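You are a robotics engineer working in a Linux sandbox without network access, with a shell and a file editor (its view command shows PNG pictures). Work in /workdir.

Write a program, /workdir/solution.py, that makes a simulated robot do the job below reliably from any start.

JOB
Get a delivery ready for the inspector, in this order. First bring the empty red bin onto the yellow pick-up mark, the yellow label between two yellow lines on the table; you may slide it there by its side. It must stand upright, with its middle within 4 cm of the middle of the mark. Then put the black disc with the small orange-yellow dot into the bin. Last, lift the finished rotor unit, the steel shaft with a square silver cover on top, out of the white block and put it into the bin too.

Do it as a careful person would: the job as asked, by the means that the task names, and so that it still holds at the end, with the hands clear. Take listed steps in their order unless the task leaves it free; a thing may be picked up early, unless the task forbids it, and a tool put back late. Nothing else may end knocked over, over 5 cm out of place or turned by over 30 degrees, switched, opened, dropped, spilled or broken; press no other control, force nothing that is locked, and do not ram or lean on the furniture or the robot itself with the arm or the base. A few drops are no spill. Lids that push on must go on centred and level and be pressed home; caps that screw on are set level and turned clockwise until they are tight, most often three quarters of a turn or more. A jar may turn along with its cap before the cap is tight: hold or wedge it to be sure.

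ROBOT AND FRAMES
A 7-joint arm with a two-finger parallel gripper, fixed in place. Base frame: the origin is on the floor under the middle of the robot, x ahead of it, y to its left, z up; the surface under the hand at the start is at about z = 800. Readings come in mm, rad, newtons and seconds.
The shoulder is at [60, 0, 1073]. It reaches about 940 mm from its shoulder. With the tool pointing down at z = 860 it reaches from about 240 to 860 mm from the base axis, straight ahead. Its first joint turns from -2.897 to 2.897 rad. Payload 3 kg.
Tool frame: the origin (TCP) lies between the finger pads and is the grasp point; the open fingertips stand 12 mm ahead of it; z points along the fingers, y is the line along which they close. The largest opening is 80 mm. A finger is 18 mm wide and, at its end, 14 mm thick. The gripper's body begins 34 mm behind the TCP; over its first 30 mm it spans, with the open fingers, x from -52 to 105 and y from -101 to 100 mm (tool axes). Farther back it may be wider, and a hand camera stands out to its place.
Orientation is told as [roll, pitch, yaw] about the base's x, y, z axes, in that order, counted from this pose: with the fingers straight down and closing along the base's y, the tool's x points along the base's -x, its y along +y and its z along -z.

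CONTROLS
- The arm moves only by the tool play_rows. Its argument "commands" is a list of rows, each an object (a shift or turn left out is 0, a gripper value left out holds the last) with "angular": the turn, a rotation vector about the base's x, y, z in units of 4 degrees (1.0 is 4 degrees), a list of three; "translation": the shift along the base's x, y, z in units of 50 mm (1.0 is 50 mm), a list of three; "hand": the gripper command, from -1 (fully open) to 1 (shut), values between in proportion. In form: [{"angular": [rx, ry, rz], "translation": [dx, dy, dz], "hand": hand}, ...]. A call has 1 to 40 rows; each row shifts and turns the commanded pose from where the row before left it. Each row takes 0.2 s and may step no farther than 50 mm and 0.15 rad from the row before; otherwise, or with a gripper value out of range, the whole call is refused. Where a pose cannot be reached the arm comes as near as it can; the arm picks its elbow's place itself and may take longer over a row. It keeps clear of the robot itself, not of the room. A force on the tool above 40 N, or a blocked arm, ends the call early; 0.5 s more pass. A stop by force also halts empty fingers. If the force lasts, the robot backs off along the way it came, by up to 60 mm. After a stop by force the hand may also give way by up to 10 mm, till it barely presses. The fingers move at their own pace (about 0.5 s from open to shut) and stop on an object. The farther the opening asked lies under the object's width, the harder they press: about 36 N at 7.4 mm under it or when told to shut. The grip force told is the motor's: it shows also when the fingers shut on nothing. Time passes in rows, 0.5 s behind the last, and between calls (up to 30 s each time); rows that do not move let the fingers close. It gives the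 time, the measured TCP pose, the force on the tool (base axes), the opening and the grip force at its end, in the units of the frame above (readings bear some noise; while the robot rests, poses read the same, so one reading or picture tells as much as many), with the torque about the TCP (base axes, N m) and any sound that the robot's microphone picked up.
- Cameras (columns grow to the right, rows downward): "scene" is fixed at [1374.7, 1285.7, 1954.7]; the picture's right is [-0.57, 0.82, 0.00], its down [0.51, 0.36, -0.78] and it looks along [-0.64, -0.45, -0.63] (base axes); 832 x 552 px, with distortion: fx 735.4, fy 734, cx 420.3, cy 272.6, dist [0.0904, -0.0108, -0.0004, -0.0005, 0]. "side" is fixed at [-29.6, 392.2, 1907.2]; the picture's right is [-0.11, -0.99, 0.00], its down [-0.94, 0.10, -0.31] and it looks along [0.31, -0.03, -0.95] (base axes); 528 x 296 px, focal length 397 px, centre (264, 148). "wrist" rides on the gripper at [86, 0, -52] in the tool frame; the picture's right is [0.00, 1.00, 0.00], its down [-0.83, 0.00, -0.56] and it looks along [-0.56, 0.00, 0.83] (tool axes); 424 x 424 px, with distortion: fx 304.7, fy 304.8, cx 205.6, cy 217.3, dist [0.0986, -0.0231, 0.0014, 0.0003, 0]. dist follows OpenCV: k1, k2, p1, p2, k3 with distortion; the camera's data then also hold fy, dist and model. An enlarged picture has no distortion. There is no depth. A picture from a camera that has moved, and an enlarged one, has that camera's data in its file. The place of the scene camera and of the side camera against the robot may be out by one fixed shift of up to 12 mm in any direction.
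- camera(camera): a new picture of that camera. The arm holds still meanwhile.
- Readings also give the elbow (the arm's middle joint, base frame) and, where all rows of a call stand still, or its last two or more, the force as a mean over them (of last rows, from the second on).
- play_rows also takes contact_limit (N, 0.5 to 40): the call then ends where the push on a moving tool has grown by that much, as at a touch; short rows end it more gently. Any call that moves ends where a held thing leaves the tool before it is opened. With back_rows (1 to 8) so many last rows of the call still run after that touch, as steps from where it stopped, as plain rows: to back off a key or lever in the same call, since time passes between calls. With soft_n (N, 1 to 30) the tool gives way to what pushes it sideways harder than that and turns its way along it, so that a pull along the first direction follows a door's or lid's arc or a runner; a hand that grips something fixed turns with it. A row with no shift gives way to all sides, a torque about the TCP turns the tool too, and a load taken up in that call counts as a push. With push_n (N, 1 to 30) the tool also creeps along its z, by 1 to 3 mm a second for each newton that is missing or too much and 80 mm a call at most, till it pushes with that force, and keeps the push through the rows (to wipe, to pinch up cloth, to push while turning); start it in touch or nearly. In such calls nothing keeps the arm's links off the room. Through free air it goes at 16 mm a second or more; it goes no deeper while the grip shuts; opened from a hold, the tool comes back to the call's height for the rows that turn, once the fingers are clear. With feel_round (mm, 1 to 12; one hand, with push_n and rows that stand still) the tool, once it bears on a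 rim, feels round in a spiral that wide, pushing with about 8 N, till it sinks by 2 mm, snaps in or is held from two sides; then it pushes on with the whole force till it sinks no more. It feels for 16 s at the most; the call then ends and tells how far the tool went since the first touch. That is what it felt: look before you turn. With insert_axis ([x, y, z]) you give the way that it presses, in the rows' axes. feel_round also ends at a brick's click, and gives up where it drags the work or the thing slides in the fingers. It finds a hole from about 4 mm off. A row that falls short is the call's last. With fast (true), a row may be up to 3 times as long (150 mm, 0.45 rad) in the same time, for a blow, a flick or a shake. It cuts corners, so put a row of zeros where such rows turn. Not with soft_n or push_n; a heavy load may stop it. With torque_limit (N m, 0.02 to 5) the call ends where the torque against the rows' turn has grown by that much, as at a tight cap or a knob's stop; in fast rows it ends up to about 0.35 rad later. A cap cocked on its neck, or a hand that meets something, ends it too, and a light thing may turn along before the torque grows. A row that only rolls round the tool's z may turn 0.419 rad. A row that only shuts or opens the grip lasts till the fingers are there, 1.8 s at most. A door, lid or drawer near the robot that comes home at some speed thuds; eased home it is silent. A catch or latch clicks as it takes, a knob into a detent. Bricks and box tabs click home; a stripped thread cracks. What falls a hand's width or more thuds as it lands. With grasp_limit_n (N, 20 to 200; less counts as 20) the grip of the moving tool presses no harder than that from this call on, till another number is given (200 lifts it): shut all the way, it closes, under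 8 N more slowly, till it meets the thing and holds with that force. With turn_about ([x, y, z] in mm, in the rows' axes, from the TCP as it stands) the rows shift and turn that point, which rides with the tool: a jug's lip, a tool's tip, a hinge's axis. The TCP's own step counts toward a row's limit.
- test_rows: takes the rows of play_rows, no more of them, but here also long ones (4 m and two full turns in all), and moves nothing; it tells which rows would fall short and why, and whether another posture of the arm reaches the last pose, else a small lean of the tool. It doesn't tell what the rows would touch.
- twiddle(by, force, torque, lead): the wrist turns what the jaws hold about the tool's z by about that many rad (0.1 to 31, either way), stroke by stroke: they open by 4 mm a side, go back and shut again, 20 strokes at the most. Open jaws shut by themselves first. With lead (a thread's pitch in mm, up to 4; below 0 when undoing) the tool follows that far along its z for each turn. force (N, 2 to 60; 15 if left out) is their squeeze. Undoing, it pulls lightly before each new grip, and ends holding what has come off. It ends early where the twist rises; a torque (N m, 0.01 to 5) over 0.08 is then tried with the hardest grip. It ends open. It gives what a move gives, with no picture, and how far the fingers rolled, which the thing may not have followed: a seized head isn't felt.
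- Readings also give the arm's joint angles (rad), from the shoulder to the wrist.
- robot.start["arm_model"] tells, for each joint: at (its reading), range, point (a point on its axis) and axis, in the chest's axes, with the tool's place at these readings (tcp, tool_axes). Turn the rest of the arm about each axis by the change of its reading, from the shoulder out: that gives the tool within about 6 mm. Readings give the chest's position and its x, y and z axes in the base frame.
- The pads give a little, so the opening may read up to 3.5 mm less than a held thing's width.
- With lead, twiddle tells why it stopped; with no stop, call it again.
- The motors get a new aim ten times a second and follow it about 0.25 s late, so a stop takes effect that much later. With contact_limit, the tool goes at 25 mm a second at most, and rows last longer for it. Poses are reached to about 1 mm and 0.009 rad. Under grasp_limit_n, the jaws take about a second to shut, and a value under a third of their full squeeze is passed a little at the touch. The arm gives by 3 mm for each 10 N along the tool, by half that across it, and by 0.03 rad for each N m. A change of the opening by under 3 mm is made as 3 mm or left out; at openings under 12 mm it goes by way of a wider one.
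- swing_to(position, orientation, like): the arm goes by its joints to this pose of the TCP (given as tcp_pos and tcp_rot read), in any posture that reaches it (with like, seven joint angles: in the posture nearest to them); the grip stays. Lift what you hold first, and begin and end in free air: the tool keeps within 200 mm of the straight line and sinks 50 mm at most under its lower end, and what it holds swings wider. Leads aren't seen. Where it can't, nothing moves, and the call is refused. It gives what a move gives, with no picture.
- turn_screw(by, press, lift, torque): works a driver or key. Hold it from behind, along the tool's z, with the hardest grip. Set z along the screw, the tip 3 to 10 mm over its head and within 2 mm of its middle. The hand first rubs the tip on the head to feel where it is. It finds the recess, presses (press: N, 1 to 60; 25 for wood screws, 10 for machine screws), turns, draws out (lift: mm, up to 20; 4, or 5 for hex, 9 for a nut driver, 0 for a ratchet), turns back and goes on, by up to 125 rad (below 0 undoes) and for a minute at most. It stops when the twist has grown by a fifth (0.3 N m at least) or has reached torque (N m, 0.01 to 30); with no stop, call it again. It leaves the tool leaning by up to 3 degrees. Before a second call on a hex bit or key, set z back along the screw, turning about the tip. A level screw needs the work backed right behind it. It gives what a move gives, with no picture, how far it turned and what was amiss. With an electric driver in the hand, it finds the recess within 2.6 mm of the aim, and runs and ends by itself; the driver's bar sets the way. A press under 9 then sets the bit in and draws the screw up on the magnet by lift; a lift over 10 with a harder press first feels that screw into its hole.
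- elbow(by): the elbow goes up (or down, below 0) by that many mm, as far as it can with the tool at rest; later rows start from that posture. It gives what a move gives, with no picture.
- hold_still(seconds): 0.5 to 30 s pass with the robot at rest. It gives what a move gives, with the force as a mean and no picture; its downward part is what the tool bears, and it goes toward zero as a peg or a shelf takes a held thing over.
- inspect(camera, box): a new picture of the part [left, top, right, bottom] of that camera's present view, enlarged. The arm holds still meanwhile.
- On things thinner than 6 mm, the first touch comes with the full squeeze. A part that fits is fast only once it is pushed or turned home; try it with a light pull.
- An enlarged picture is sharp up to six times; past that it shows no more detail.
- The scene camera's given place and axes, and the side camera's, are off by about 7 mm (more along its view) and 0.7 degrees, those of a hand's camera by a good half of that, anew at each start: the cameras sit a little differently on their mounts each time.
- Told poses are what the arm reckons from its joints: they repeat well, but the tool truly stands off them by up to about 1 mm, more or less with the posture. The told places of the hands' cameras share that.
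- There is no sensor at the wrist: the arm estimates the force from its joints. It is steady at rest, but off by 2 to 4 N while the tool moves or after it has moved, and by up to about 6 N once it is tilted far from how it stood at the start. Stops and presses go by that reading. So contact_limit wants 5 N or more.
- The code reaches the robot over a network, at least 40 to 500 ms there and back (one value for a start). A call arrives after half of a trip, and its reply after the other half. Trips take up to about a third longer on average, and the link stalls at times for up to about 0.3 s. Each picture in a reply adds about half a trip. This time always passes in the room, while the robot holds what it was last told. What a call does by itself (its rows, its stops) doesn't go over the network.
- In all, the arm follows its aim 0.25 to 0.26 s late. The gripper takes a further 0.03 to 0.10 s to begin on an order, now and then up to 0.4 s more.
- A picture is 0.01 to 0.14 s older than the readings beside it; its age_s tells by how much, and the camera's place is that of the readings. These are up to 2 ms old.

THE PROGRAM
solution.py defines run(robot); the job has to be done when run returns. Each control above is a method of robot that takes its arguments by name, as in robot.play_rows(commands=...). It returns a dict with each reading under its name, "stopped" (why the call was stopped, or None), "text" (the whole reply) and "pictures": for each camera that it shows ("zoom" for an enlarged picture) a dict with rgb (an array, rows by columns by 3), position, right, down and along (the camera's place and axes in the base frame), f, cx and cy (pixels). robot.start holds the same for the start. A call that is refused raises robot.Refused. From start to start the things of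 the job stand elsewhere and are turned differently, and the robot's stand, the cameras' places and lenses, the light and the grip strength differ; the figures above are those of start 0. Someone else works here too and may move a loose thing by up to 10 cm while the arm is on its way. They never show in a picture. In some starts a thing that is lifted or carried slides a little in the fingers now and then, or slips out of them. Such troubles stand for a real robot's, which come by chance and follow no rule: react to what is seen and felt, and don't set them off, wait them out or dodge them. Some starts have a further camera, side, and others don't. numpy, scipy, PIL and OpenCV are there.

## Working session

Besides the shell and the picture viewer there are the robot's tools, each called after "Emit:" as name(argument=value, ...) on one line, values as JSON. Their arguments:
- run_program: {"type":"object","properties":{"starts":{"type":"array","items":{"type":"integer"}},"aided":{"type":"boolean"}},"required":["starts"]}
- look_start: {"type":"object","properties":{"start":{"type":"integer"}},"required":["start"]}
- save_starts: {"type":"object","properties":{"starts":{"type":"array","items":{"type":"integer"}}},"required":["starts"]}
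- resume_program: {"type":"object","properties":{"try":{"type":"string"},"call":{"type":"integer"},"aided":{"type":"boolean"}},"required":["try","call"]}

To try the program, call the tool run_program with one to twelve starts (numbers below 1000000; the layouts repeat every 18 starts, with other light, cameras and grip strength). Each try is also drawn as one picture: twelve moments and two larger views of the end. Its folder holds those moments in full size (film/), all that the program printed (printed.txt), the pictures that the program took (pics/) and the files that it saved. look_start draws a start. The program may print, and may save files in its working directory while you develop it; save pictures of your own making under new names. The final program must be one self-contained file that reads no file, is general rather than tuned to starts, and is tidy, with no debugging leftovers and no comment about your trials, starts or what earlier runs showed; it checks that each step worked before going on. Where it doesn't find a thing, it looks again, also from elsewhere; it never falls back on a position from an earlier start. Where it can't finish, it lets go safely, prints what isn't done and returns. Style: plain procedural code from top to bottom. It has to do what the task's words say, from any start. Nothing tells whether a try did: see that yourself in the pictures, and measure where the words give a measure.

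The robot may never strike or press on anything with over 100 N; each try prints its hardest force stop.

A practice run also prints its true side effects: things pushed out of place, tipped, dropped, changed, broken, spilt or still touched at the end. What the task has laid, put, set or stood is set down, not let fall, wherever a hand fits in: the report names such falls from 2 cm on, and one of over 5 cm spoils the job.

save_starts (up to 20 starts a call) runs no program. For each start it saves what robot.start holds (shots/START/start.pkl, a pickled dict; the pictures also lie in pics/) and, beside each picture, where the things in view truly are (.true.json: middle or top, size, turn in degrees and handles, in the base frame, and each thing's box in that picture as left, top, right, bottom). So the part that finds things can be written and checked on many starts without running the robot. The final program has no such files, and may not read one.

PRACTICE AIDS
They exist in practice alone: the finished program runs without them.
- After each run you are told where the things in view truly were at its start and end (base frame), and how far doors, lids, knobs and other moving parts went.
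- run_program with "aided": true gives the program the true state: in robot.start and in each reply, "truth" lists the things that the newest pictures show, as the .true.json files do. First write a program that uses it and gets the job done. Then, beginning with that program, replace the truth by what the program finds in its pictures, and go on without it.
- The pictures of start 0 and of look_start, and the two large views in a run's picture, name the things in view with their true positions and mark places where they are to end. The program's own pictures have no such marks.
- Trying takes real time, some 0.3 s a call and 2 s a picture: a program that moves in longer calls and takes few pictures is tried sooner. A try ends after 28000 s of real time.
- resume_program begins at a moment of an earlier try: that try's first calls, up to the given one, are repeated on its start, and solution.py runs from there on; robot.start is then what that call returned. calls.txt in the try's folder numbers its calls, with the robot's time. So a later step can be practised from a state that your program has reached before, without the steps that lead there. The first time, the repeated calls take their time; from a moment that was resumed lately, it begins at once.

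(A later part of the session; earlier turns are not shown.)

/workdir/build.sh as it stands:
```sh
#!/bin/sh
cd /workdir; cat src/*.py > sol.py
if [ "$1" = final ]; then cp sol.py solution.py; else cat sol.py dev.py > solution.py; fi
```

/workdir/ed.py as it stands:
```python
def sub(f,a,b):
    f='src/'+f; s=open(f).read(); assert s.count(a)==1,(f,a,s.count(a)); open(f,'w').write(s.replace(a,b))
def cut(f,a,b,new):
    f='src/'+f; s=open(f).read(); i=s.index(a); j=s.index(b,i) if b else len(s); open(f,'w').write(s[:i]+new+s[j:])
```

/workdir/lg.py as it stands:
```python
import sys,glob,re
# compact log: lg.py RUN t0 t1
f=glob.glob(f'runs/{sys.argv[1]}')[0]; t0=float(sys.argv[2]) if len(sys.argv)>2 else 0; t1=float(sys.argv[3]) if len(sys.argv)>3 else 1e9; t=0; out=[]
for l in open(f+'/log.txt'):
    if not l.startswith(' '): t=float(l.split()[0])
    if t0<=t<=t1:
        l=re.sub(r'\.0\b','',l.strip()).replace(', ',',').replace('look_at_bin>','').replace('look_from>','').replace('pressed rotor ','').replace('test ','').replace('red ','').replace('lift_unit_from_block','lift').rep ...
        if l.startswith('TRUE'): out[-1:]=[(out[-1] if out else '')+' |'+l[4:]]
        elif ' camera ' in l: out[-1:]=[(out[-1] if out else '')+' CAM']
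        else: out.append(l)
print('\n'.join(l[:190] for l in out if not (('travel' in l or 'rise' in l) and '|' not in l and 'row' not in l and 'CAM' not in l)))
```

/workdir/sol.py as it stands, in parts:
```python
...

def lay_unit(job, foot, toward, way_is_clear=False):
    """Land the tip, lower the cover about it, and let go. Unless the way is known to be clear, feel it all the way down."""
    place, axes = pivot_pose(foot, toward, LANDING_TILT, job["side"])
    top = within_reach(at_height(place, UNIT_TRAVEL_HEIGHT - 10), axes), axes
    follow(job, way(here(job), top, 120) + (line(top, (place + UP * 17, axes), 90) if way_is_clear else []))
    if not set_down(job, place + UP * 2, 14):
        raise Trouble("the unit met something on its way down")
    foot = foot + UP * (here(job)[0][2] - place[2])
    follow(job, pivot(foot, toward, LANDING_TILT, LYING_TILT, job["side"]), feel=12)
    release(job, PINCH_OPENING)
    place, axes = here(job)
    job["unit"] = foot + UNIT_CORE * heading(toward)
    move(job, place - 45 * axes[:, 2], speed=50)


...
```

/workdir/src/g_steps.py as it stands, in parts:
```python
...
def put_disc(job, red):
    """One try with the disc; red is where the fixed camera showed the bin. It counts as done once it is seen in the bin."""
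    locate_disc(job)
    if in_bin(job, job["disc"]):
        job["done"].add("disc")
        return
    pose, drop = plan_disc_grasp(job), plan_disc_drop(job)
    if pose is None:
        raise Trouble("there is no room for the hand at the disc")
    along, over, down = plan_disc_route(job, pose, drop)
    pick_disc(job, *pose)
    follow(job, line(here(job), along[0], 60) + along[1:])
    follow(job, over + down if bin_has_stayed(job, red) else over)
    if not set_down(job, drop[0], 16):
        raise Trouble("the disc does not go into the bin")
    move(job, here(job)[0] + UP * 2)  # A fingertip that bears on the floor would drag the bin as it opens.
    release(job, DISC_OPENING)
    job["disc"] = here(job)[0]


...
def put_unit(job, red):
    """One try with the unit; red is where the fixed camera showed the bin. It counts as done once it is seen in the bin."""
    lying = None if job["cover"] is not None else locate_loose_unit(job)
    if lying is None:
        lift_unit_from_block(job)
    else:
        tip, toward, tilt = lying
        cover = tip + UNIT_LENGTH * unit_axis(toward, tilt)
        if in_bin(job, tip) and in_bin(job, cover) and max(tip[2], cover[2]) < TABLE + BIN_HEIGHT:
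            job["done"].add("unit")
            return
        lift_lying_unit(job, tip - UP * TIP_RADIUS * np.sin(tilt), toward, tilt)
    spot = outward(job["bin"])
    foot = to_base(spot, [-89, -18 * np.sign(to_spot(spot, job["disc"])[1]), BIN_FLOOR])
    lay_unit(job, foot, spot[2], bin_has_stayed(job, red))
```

Emit:
run_program(starts=[96,97,98,99,100,101,102,103], aided=true)

```text
start 96: the program ran to its end; ended at 256 s after 117 calls; force stops 0; side effects: none; picture: runs/036_start96/film.png
truly, at the start (base frame, mm): red bin middle [470.0, 557.0, 850.0], turned -146.0 degrees; yellow pick-up mark top [581.0, 638.0, 800.0], turned -45.0 degrees; test disc middle [56.0, 590.0, 806.0], turned -107.0 degrees; pressed rotor unit middle [217.0, 599.0, 886.0], turned -45.0 degrees; back cover of the pressed unit middle [217.0, 599.0, 949.0], turned to 0.0 degrees (shut 0.0, open 360.0); white unit stand middle [217.0, 599.0, 834.0], turned -45.0 degrees; arbor press ram middle [679.0, 396.0, 1123.0], slid to 0.0 (shut 0.0, open 39.0)
truly, at the end (base frame, mm): red bin middle [563.0, 621.0, 850.0], turned -44.0 degrees; yellow pick-up mark top [581.0, 638.0, 800.0], turned -45.0 degrees; test disc middle [539.0, 644.0, 810.0], turned -178.0 degrees; pressed rotor unit middle [568.0, 601.0, 831.0], turned -115.0 degrees; arbor press ram middle [679.0, 396.0, 1123.0], slid to 0.0 (shut 0.0, open 39.0); arbor press lever middle [715.0, 368.0, 1228.0], turned to -0.0 degrees (shut 0.0, open 90.0); back cover of the pressed unit middle [611.0, 645.0, 846.0], turned to -1.6 degrees (shut 0.0, open 360.0); white unit stand middle [217.0, 599.0, 834.0], turned -45.0 degrees
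truly, parts that move: back cover of the pressed unit turns from 0 (shut) to 360 (open) degrees: 0 at the start, -2.4 to 0.1 on the way, -1.6 at the end; arbor press ram slides from 0 (shut) to 39 (open) mm: 0 at the start, 0 to 0 on the way, 0 at the end; arbor press lever turns from 0 (shut) to 90 (open) degrees: -0 at the start, -0 to -0 on the way, -0 at the end; red emergency stop slides from 0 (shut) to 8 (open) mm: 0 at the start, 0 to 0 on the way, 0 at the end; press power switch turns from 0 (shut) to 90 (open) degrees: 90 at the start, 90 to 90 on the way, 90 at the end; counter reset button slides from 0 (shut) to 4 (open) mm: -0 at the start, -0 to -0 on the way, -0 at the end; press button slides from 0 (shut) to 4 (open) mm: -0 at the start, -0 to -0 on the way, -0 at the end
Trouble: the fingers missed the disc.
Trouble: the disc slipped out of the fingers.
Trouble: the disc slipped out of the fingers.
red disc 1959 1955 0
red unit 1846 1844 0
Done: the bin is on the mark, with the disc and the unit in it.

start 97: the program ran to its end; ended at 169 s after 83 calls; force stops 0; side effects: none; picture: runs/036_start97/film.png
truly, at the start (base frame, mm): red bin middle [281.0, 450.0, 850.0], turned -28.0 degrees; yellow pick-up mark top [581.0, 638.0, 800.0], turned -45.0 degrees; test disc middle [218.0, 633.0, 806.0], turned -7.0 degrees; pressed rotor unit middle [116.0, 699.0, 886.0], turned -45.0 degrees; back cover of the pressed unit middle [116.0, 699.0, 949.0], turned to 0.0 degrees (shut 0.0, open 360.0)
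truly, at the end (base frame, mm): red bin middle [563.0, 619.0, 850.0], turned -45.0 degrees; yellow pick-up mark top [581.0, 638.0, 800.0], turned -45.0 degrees; test disc middle [543.0, 641.0, 810.0], turned 174.0 degrees; pressed rotor unit middle [566.0, 599.0, 831.0], turned -140.0 degrees; arbor press ram middle [679.0, 396.0, 1123.0], slid to 0.0 (shut 0.0, open 39.0); arbor press lever middle [715.0, 369.0, 1228.0], turned to -0.0 degrees (shut 0.0, open 90.0); back cover of the pressed unit middle [610.0, 642.0, 846.0], turned to 4.1 degrees (shut 0.0, open 360.0); bench scale middle [433.0, 288.0, 809.0], turned -45.0 degrees
truly, parts that move: back cover of the pressed unit turns from 0 (shut) to 360 (open) degrees: 0 at the start, 0 to 5 on the way, 4.1 at the end; bench scale tare button slides from 0 (shut) to 2 (open) mm: -0 at the start, -0 to -0 on the way, -0 at the end; arbor press ram slides from 0 (shut) to 39 (open) mm: 0 at the start, 0 to 0 on the way, 0 at the end; arbor press lever turns from 0 (shut) to 90 (open) degrees: -0 at the start, -0 to -0 on the way, -0 at the end; red emergency stop slides from 0 (shut) to 8 (open) mm: 0 at the start, 0 to 0 on the way, 0 at the end; press power switch turns from 0 (shut) to 90 (open) degrees: 90 at the start, 90 to 90 on the way, 90 at the end; counter reset button slides from 0 (shut) to 4 (open) mm: -0 at the start, -0 to -0 on the way, -0 at the end; press button slides from 0 (shut) to 4 (open) mm: -0 at the start, -0 to -0 on the way, -0 at the end
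Trouble: the fingers missed the bin's wall.
red disc 2188 2207 0
red unit 2116 2115 0
Done: the bin is on the mark, with the disc and the unit in it.

start 98: the program ran to its end; ended at 156 s after 74 calls; force stops 0; side effects: none; picture: runs/036_start98/film.png
truly, at the start (base frame, mm): red bin middle [295.0, 479.0, 850.0], turned 123.0 degrees; yellow pick-up mark top [511.0, 567.0, 800.0], turned -45.0 degrees; test disc middle [26.0, 494.0, 806.0], turned -125.0 degrees; pressed rotor unit middle [65.0, 610.0, 886.0], turned -45.0 degrees; arbor press ram middle [608.0, 325.0, 1123.0], slid to 0.0 (shut 0.0, open 39.0); arbor press lever middle [644.0, 298.0, 1228.0], turned to -0.0 degrees (shut 0.0, open 90.0); bench scale middle [382.0, 198.0, 809.0], turned -45.0 degrees; bench scale tare button middle [360.0, 98.0, 819.0], slid to -0.0 (shut 0.0, open 2.0)
truly, at the end (base frame, mm): red bin middle [512.0, 571.0, 850.0], turned 135.0 degrees; yellow pick-up mark top [511.0, 567.0, 800.0], turned -45.0 degrees; test disc middle [492.0, 595.0, 810.0], turned 145.0 degrees; pressed rotor unit middle [518.0, 550.0, 831.0], turned -159.0 degrees; arbor press ram middle [608.0, 325.0, 1123.0], slid to 0.0 (shut 0.0, open 39.0); arbor press lever middle [644.0, 298.0, 1228.0], turned to -0.0 degrees (shut 0.0, open 90.0); back cover of the pressed unit middle [561.0, 594.0, 846.0], turned to 8.8 degrees (shut 0.0, open 360.0)
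truly, parts that move: arbor press ram slides from 0 (shut) to 39 (open) mm: 0 at the start, 0 to 0 on the way, 0 at the end; arbor press lever turns from 0 (shut) to 90 (open) degrees: -0 at the start, -0 to -0 on the way, -0 at the end; bench scale tare button slides from 0 (shut) to 2 (open) mm: -0 at the start, -0 to -0 on the way, -0 at the end; back cover of the pressed unit turns from 0 (shut) to 360 (open) degrees: 0 at the start, 0 to 8.8 on the way, 8.8 at the end; red emergency stop slides from 0 (shut) to 8 (open) mm: 0 at the start, 0 to 0 on the way, 0 at the end; press power switch turns from 0 (shut) to 90 (open) degrees: 90 at the start, 90 to 90 on the way, 90 at the end; counter reset button slides from 0 (shut) to 4 (open) mm: -0 at the start, -0 to -0 on the way, -0 at the end; press button slides from 0 (shut) to 4 (open) mm: -0 at the start, -0 to -0 on the way, -0 at the end
red disc 1908 1911 0
red unit 1807 1822 0
Done: the bin is on the mark, with the disc and the unit in it.

start 99: the program ran to its end; ended at 145 s after 73 calls; force stops 0; side effects: none; picture: runs/036_start99/film.png
truly, at the start (base frame, mm): red bin middle [371.0, 412.0, 850.0], turned -136.0 degrees; yellow pick-up mark top [616.0, 603.0, 800.0], turned -45.0 degrees; test disc middle [240.0, 332.0, 806.0], turned 146.0 degrees; pressed rotor unit middle [201.0, 576.0, 886.0], turned -45.0 degrees; back cover of the pressed unit middle [201.0, 576.0, 949.0], turned to 0.0 degrees (shut 0.0, open 360.0); white unit stand middle [201.0, 576.0, 834.0], turned -45.0 degrees
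truly, at the end (base frame, mm): red bin middle [597.0, 585.0, 850.0], turned 136.0 degrees; yellow pick-up mark top [616.0, 603.0, 800.0], turned -45.0 degrees; test disc middle [578.0, 608.0, 810.0], turned 116.0 degrees; pressed rotor unit middle [601.0, 565.0, 831.0], turned -122.0 degrees; arbor press ram middle [714.0, 361.0, 1123.0], slid to 0.0 (shut 0.0, open 39.0); arbor press lever middle [750.0, 333.0, 1228.0], turned to -0.0 degrees (shut 0.0, open 90.0); back cover of the pressed unit middle [644.0, 609.0, 846.0], turned to 0.2 degrees (shut 0.0, open 360.0)
truly, parts that move: back cover of the pressed unit turns from 0 (shut) to 360 (open) degrees: 0 at the start, -2.9 to 0.2 on the way, 0.2 at the end; arbor press ram slides from 0 (shut) to 39 (open) mm: 0 at the start, 0 to 0 on the way, 0 at the end; arbor press lever turns from 0 (shut) to 90 (open) degrees: -0 at the start, -0 to -0 on the way, -0 at the end; red emergency stop slides from 0 (shut) to 8 (open) mm: 0 at the start, 0 to 0 on the way, 0 at the end; press power switch turns from 0 (shut) to 90 (open) degrees: 90 at the start, 90 to 90 on the way, 90 at the end; counter reset button slides from 0 (shut) to 4 (open) mm: -0 at the start, -0 to -0 on the way, -0 at the end; press button slides from 0 (shut) to 4 (open) mm: -0 at the start, -0 to -0 on the way, -0 at the end; back button slides from 0 (shut) to 4 (open) mm: -0 at the start, -0 to -0 on the way, -0 at the end
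red disc 2667 2664 0
red unit 2581 2583 0
Done: the bin is on the mark, with the disc and the unit in it.

start 100: the program ran to its end; ended at 203 s after 98 calls; force stops 0; side effects: none; picture: runs/036_start100/film.png
truly, at the start (base frame, mm): red bin middle [271.0, 471.0, 850.0], turned -28.0 degrees; yellow pick-up mark top [581.0, 638.0, 800.0], turned -45.0 degrees; test disc middle [205.0, 631.0, 806.0], turned -60.0 degrees; pressed rotor unit middle [116.0, 699.0, 886.0], turned -45.0 degrees; arbor press ram middle [679.0, 396.0, 1123.0], slid to 0.0 (shut 0.0, open 39.0); arbor press lever middle [715.0, 369.0, 1228.0], turned to -0.0 degrees (shut 0.0, open 90.0); bench scale tare button middle [411.0, 188.0, 819.0], slid to -0.0 (shut 0.0, open 2.0); bench scale middle [433.0, 288.0, 809.0], turned -45.0 degrees; gauge probe middle [703.0, 5.0, 955.0], slid to -0.0 (shut 0.0, open 60.0); gauge measure button middle [610.0, 19.0, 842.0], slid to -0.0 (shut 0.0, open 4.0)
truly, at the end (base frame, mm): red bin middle [560.0, 623.0, 850.0], turned -44.0 degrees; yellow pick-up mark top [581.0, 638.0, 800.0], turned -45.0 degrees; test disc middle [540.0, 644.0, 810.0], turned -89.0 degrees; pressed rotor unit middle [565.0, 602.0, 831.0], turned -139.0 degrees; arbor press ram middle [679.0, 396.0, 1123.0], slid to 0.0 (shut 0.0, open 39.0); arbor press lever middle [715.0, 369.0, 1228.0], turned to -0.0 degrees (shut 0.0, open 90.0); back cover of the pressed unit middle [609.0, 645.0, 846.0], turned to 3.9 degrees (shut 0.0, open 360.0); bench scale middle [433.0, 288.0, 809.0], turned -45.0 degrees
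truly, parts that move: arbor press ram slides from 0 (shut) to 39 (open) mm: 0 at the start, 0 to 0 on the way, 0 at the end; arbor press lever turns from 0 (shut) to 90 (open) degrees: -0 at the start, -0 to -0 on the way, -0 at the end; bench scale tare button slides from 0 (shut) to 2 (open) mm: -0 at the start, -0 to -0 on the way, -0 at the end; gauge probe slides from 0 (shut) to 60 (open) mm: -0 at the start, -0 to -0 on the way, -0 at the end; gauge measure button slides from 0 (shut) to 4 (open) mm: -0 at the start, -0 to -0 on the way, -0 at the end; back cover of the pressed unit turns from 0 (shut) to 360 (open) degrees: 0 at the start, 0 to 3.9 on the way, 3.9 at the end; red emergency stop slides from 0 (shut) to 8 (open) mm: 0 at the start, 0 to 0 on the way, 0 at the end; press power switch turns from 0 (shut) to 90 (open) degrees: 90 at the start, 90 to 90 on the way, 90 at the end
Trouble: the fingers missed the disc.
red disc 1644 1647 0
red unit 1561 1565 0
Done: the bin is on the mark, with the disc and the unit in it.

start 101: the program ran to its end; ended at 200 s after 90 calls; force stops 0; side effects: none; picture: runs/036_start101/film.png
truly, at the start (base frame, mm): red bin middle [310.0, 766.0, 850.0], turned -123.0 degrees; yellow pick-up mark top [546.0, 673.0, 800.0], turned -45.0 degrees; test disc middle [151.0, 459.0, 806.0], turned -71.0 degrees; pressed rotor unit middle [51.0, 765.0, 886.0], turned -45.0 degrees; bench scale tare button middle [346.0, 254.0, 819.0], slid to -0.0 (shut 0.0, open 2.0); arbor press ram middle [643.0, 431.0, 1123.0], slid to 0.0 (shut 0.0, open 39.0); arbor press lever middle [680.0, 404.0, 1228.0], turned to -0.0 degrees (shut 0.0, open 90.0); bench scale middle [368.0, 354.0, 809.0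], turned -45.0 degrees
truly, at the end (base frame, mm): red bin middle [530.0, 654.0, 850.0], turned 135.0 degrees; yellow pick-up mark top [546.0, 673.0, 800.0], turned -45.0 degrees; test disc middle [513.0, 679.0, 810.0], turned -131.0 degrees; pressed rotor unit middle [537.0, 630.0, 831.0], turned 179.0 degrees; arbor press ram middle [643.0, 431.0, 1123.0], slid to 0.0 (shut 0.0, open 39.0); arbor press lever middle [680.0, 404.0, 1228.0], turned to -0.0 degrees (shut 0.0, open 90.0); back cover of the pressed unit middle [581.0, 672.0, 846.0], turned to 15.4 degrees (shut 0.0, open 360.0); bench scale middle [368.0, 354.0, 809.0], turned -45.0 degrees
truly, parts that move: bench scale tare button slides from 0 (shut) to 2 (open) mm: -0 at the start, -0 to -0 on the way, -0 at the end; arbor press ram slides from 0 (shut) to 39 (open) mm: 0 at the start, 0 to 0 on the way, 0 at the end; arbor press lever turns from 0 (shut) to 90 (open) degrees: -0 at the start, -0 to -0 on the way, -0 at the end; back cover of the pressed unit turns from 0 (shut) to 360 (open) degrees: 0 at the start, 0 to 15.4 on the way, 15.4 at the end; red emergency stop slides from 0 (shut) to 8 (open) mm: 0 at the start, 0 to 0 on the way, 0 at the end; press power switch turns from 0 (shut) to 90 (open) degrees: 90 at the start, 90 to 90 on the way, 90 at the end; counter reset button slides from 0 (shut) to 4 (open) mm: -0 at the start, -0 to -0 on the way, -0 at the end; press button slides from 0 (shut) to 4 (open) mm: -0 at the start, -0 to -0 on the way, -0 at the end
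Trouble: the fingers met something above the bin's wall.
red disc 1015 1017 0
red unit 1000 1002 0
Done: the bin is on the mark, with the disc and the unit in it.

start 102: the program ran to its end; ended at 189 s after 90 calls; force stops 0; side effects: none; picture: runs/036_start102/film.png
truly, at the start (base frame, mm): red bin middle [467.0, 559.0, 850.0], turned 51.0 degrees; yellow pick-up mark top [581.0, 567.0, 800.0], turned -45.0 degrees; test disc middle [-13.0, 518.0, 806.0], turned -49.0 degrees; pressed rotor unit middle [128.0, 617.0, 886.0], turned -45.0 degrees; arbor press ram middle [679.0, 325.0, 1123.0], slid to 0.0 (shut 0.0, open 39.0); arbor press lever middle [715.0, 298.0, 1228.0], turned to -0.0 degrees (shut 0.0, open 90.0); back cover of the pressed unit middle [128.0, 617.0, 949.0], turned to 0.0 degrees (shut 0.0, open 360.0); bench scale middle [445.0, 206.0, 809.0], turned -45.0 degrees; white unit stand middle [128.0, 617.0, 834.0], turned -45.0 degrees
truly, at the end (base frame, mm): red bin middle [583.0, 565.0, 850.0], turned 136.0 degrees; yellow pick-up mark top [581.0, 567.0, 800.0], turned -45.0 degrees; test disc middle [563.0, 588.0, 810.0], turned -129.0 degrees; pressed rotor unit middle [588.0, 547.0, 831.0], turned -145.0 degrees; arbor press ram middle [679.0, 325.0, 1123.0], slid to 0.0 (shut 0.0, open 39.0); arbor press lever middle [715.0, 298.0, 1228.0], turned to -0.0 degrees (shut 0.0, open 90.0); back cover of the pressed unit middle [631.0, 590.0, 846.0], turned to 5.3 degrees (shut 0.0, open 360.0)
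truly, parts that move: arbor press ram slides from 0 (shut) to 39 (open) mm: 0 at the start, 0 to 0 on the way, 0 at the end; arbor press lever turns from 0 (shut) to 90 (open) degrees: -0 at the start, -0 to -0 on the way, -0 at the end; back cover of the pressed unit turns from 0 (shut) to 360 (open) degrees: 0 at the start, 0 to 5.3 on the way, 5.3 at the end; red emergency stop slides from 0 (shut) to 8 (open) mm: 0 at the start, 0 to 0 on the way, 0 at the end; press power switch turns from 0 (shut) to 90 (open) degrees: 90 at the start, 90 to 90 on the way, 90 at the end; counter reset button slides from 0 (shut) to 4 (open) mm: -0 at the start, -0 to -0 on the way, -0 at the end; press button slides from 0 (shut) to 4 (open) mm: -0 at the start, -0 to -0 on the way, -0 at the end; back button slides from 0 (shut) to 4 (open) mm: -0 at the start, -0 to -0 on the way, -0 at the end
Trouble: the fingers missed the disc.
red disc 2855 2870 0
red unit 2784 2785 0
Done: the bin is on the mark, with the disc and the unit in it.

start 103: the program ran to its end; ended at 178 s after 76 calls; force stops 0; side effects: none; picture: runs/036_start103/film.png
truly, at the start (base frame, mm): red bin middle [794.0, 172.0, 850.0], turned 2.0 degrees; yellow pick-up mark top [812.0, 40.0, 800.0], turned -90.0 degrees; test disc middle [379.0, 540.0, 806.0], turned -109.0 degrees; pressed rotor unit middle [527.0, 442.0, 886.0], turned -90.0 degrees; arbor press ram middle [710.0, -200.0, 1123.0], slid to 0.0 (shut 0.0, open 39.0); bench scale middle [460.0, -73.0, 809.0], turned -90.0 degrees; bench scale tare button middle [374.0, -128.0, 819.0], slid to -0.0 (shut 0.0, open 2.0); arbor press lever middle [716.0, -245.0, 1228.0], turned to -0.0 degrees (shut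 0.0, open 90.0)
truly, at the end (base frame, mm): red bin middle [812.0, 36.0, 850.0], turned 90.0 degrees; yellow pick-up mark top [812.0, 40.0, 800.0], turned -90.0 degrees; test disc middle [814.0, 64.0, 810.0], turned 179.0 degrees; pressed rotor unit middle [803.0, 19.0, 831.0], turned 161.0 degrees; arbor press ram middle [710.0, -200.0, 1123.0], slid to 0.0 (shut 0.0, open 39.0); arbor press lever middle [716.0, -245.0, 1228.0], turned to -0.0 degrees (shut 0.0, open 90.0); back cover of the pressed unit middle [864.0, 18.0, 846.0], turned to 7.2 degrees (shut 0.0, open 360.0); bench scale middle [460.0, -73.0, 809.0], turned -90.0 degrees
truly, parts that move: arbor press ram slides from 0 (shut) to 39 (open) mm: 0 at the start, 0 to 0 on the way, 0 at the end; bench scale tare button slides from 0 (shut) to 2 (open) mm: -0 at the start, -0 to -0 on the way, -0 at the end; arbor press lever turns from 0 (shut) to 90 (open) degrees: -0 at the start, -0 to -0 on the way, -0 at the end; back cover of the pressed unit turns from 0 (shut) to 360 (open) degrees: 0 at the start, 0 to 7.2 on the way, 7.2 at the end; red emergency stop slides from 0 (shut) to 8 (open) mm: 0 at the start, 0 to 0 on the way, 0 at the end; press power switch turns from 0 (shut) to 90 (open) degrees: 90 at the start, 90 to 90 on the way, 90 at the end; counter reset button slides from 0 (shut) to 4 (open) mm: -0 at the start, -0 to -0 on the way, -0 at the end; press button slides from 0 (shut) to 4 (open) mm: -0 at the start, -0 to -0 on the way, -0 at the end
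red disc 1440 1461 0
red unit 1370 1371 0
Done: the bin is on the mark, with the disc and the unit in it.
```

```bash
cd /workdir && for s in 96 97 98 99 100 101 102 103; do echo "== $s"; python lg.py 036_start$s | grep "^[0-9.]* lay_unit" | head -5 | sed 's/; the commanded[^|]*//; s/set_down>//; s/lay_unit//; s/ q-\?[0-9.]*//' | cut -c1-125; done; python lg.py 036_start101 20 45 | cut -c1-160
```

```text
== 96
222  22 p[584,618,933] F[-1.4,-0.8,-11.2] g23.8/28 | unit [561,595,872] -132 58
222.9 >feel_to 1 p[584,618,931] F[-1.2,-0.8,-10.7] g23.8/28 | unit [561,595,869] -132 58
225.4 >feel_to 9 p[585,618,916] F[-1.9,-0.4,-6.7] g23.8/28 | unit [561,595,855] -132 58
228.5  12 p[603,637,880] F[-1.3,-0.8,-5.1] g23.8/28 | unit [568,601,833] -120 76
231.9 >release 4 p[603,636,881] F[-0.6,0.7,0.9] g43.9/0 | unit [568,601,831] -115 77
== 97
135.4  26 p[584,614,932] F[-0.8,-1.3,-12.6] g24/24 | unit [560,594,869] -140 59
136.2 >feel_to 1 p[584,613,932] F[-0.6,-1.7,-12.5] g24/24 | unit [560,593,869] -140 58
138.7 >feel_to 9 p[584,614,916] F[0.4,-0.3,-7.3] g24/24 | unit [560,593,854] -140 59
141.7  12 p[604,632,881] F[-2.1,-1.7,-4] g24.3/24 | unit [566,599,831] -140 77
143.4 >release 4 p[604,632,880] F[-0.8,-0.9,0] g44.2/0
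== 98
123.7  27 p[534,568,931] F[-0.9,-0.2,-10.5] g23.9/25 | unit [512,544,869] -136 58
124.7 >feel_to 1 p[533,569,932] F[-0.6,-0.6,-11.2] g23.9/25 | unit [511,545,870] -137 58
127.2 >feel_to 9 p[534,568,916] F[0.4,-0.6,-6.1] g23.9/25 | unit [513,544,855] -137 58
130.3  12 p[553,588,879] F[0.3,0.5,-3.4] g24.1/25 | unit [518,551,832] -160 77
131.9 >release 4 p[552,588,880] F[-1.1,-0.5,0.6] g43.8/0 | unit [518,550,831] -159 77
== 99
115.4  24 p[618,583,933] F[0.1,0,-11.3] g23.9/33 | unit [594,559,871] -133 58
116.2 >feel_to 1 p[618,584,931] F[-0.8,-0.6,-11.5] g23.9/33 | unit [594,560,869] -133 58
118.5 >feel_to 9 p[617,582,916] F[0.5,-1.3,-7.4] g23.9/33 | unit [593,558,854] -133 58
121.6  12 p[637,602,880] F[-0.1,-1.2,-2.4] g24.1/33 | unit [601,565,832] -122 76
123.3 >release 4 p[637,603,880] F[-0.6,-0.2,1.3] g44/0 | unit [601,565,831] -122 77
== 100
169.2  26 p[580,620,934] F[0,-1.8,-14.3] g23.9/40 | unit [558,596,871] -134 58
170.3 >feel_to 1 p[582,619,932] F[-1,-0.9,-14] g23.9/40 | unit [560,595,868] -134 58
172.8 >feel_to 9 p[582,620,917] F[1,-1.8,-8.3] g23.9/40 | unit [560,596,854] -134 58
175.9  12 p[599,638,881] F[0.6,-2,-4.2] g23.9/40 | unit [565,602,832] -140 76
178.9 >release 4 p[599,638,882] F[0.2,-1.1,-0.7] g43.9/0 | unit [565,602,831] -139 77
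== 101
153.4  27 p[552,650,932] F[1.3,-1,-11.8] g23.9/34 | unit [530,626,871] -143 58
154.3 >feel_to 1 p[552,649,932] F[0.5,-0.7,-12.3] g23.9/34 | unit [530,625,871] -143 58
157.1 >feel_to 9 p[552,649,916] F[1.4,-1.4,-9.1] g23.9/34 | unit [530,625,854] -143 58
160.2  12 p[571,667,881] F[-0.6,-0.4,-7.1] g23.9/34 | unit [536,631,832] -177 76
162.4 >release 4 p[571,667,881] F[0.9,0,-0.1] g43.5/0 | unit [537,630,831] 179 77
== 102
155.4  27 p[606,561,932] F[-1.6,-2,-10.6] g24/23 | unit [582,541,868] -135 58
156.2 >feel_to 1 p[605,561,932] F[-1.7,-2,-10.3] g24/23 | unit [581,541,867] -135 58
158.8 >feel_to 9 p[606,560,918] F[-0.7,-1.3,-8.7] g24/23 row 9: TOUCH| unit [582,539,854] -134 58
159.8 >feel_to 2 p[606,561,918] F[1.2,1.1,-4.2] g24/23 | unit [582,540,854] -137 59
162.8  12 p[625,580,883] F[0.5,-0.7,-0.9] g24/23 | unit [588,547,831] -142 77
== 103
140.4  28 p[825,18,933] F[1.7,-0.8,-10.8] g23.9/31 | unit [795,19,870] 171 57
141.5 >feel_to 1 p[824,17,931] F[1.3,-0.5,-11.7] g23.9/31 | unit [793,18,868] 171 58
144.4 >feel_to 8 p[824,18,917] F[1.3,-0.8,-9.3] g23.9/31 row 8: TOUCH| unit [793,19,854] 172 58
147.7  12 p[852,18,882] F[2,-0.7,-5.2] g23.9/31 | unit [803,19,832] 162 76
149.5 >release 4 p[852,18,882] F[0.1,-0.9,0.2] g43.7/0 | unit [803,19,831] 161 77
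22.5 survey>Lstanding_unit>search>straighten swing_to p[34,570,1230] F[0.2,-0.6,0] g80/0 q0.2 CAM
27.4 bring_bin>travel 14 p[406,700,1016] F[0,0.1,-2.4] g44/0 q0.1 | bench scale [368,354,809] -45 0 CAM
29.4 bring_bin 3 p[406,701,924] F[2.1,-0.7,-1.8] g44/0 q0.1 | bin [308,700,850] -123 0
31.2 bring_bin>feel_to 10 p[406,701,912] F[0.4,-0.4,-1.3] g44/0 q0.1 row 5: TOUCH; the commanded pose now lies on the r | bin [309,695,850] -123 0
32.5 bring_bin>feel_to 8 p[407,701,912] F[-0.1,-1.1,-0.9] g44/0 q0.1 row 3: TOUCH; the commanded pose now lies on the r
40.4 Lbin>travel 23 p[270,642,1178] F[0.9,0.5,-2.1] g80/0 q-0.3 CAM
```

```bash
cd /workdir && python - <<'E'
from ed import *
sub('g_steps.py','''    """One try with the disc; red is where the fixed camera showed the bin. It counts as done once it is seen in the bin."""''','''    """One try with the disc, done once it is seen in the bin; red is where the fixed camera last showed the bin."""''')
sub('g_steps.py','''    """One try with the unit; red is where the fixed camera showed the bin. It counts as done once it is seen in the bin."""''','''    """One try with the unit, done once it is seen in the bin; red is where the fixed camera last showed the bin."""''')
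E
./build.sh final && python -c "import solution" && grep -c "" solution.py && grep -n -i "open(\|pickle\|truth\|debug" solution.py; rm -rf src_bak6; cp -r src src_bak6; cp solution.py final_037.py
```

```text
1209
```

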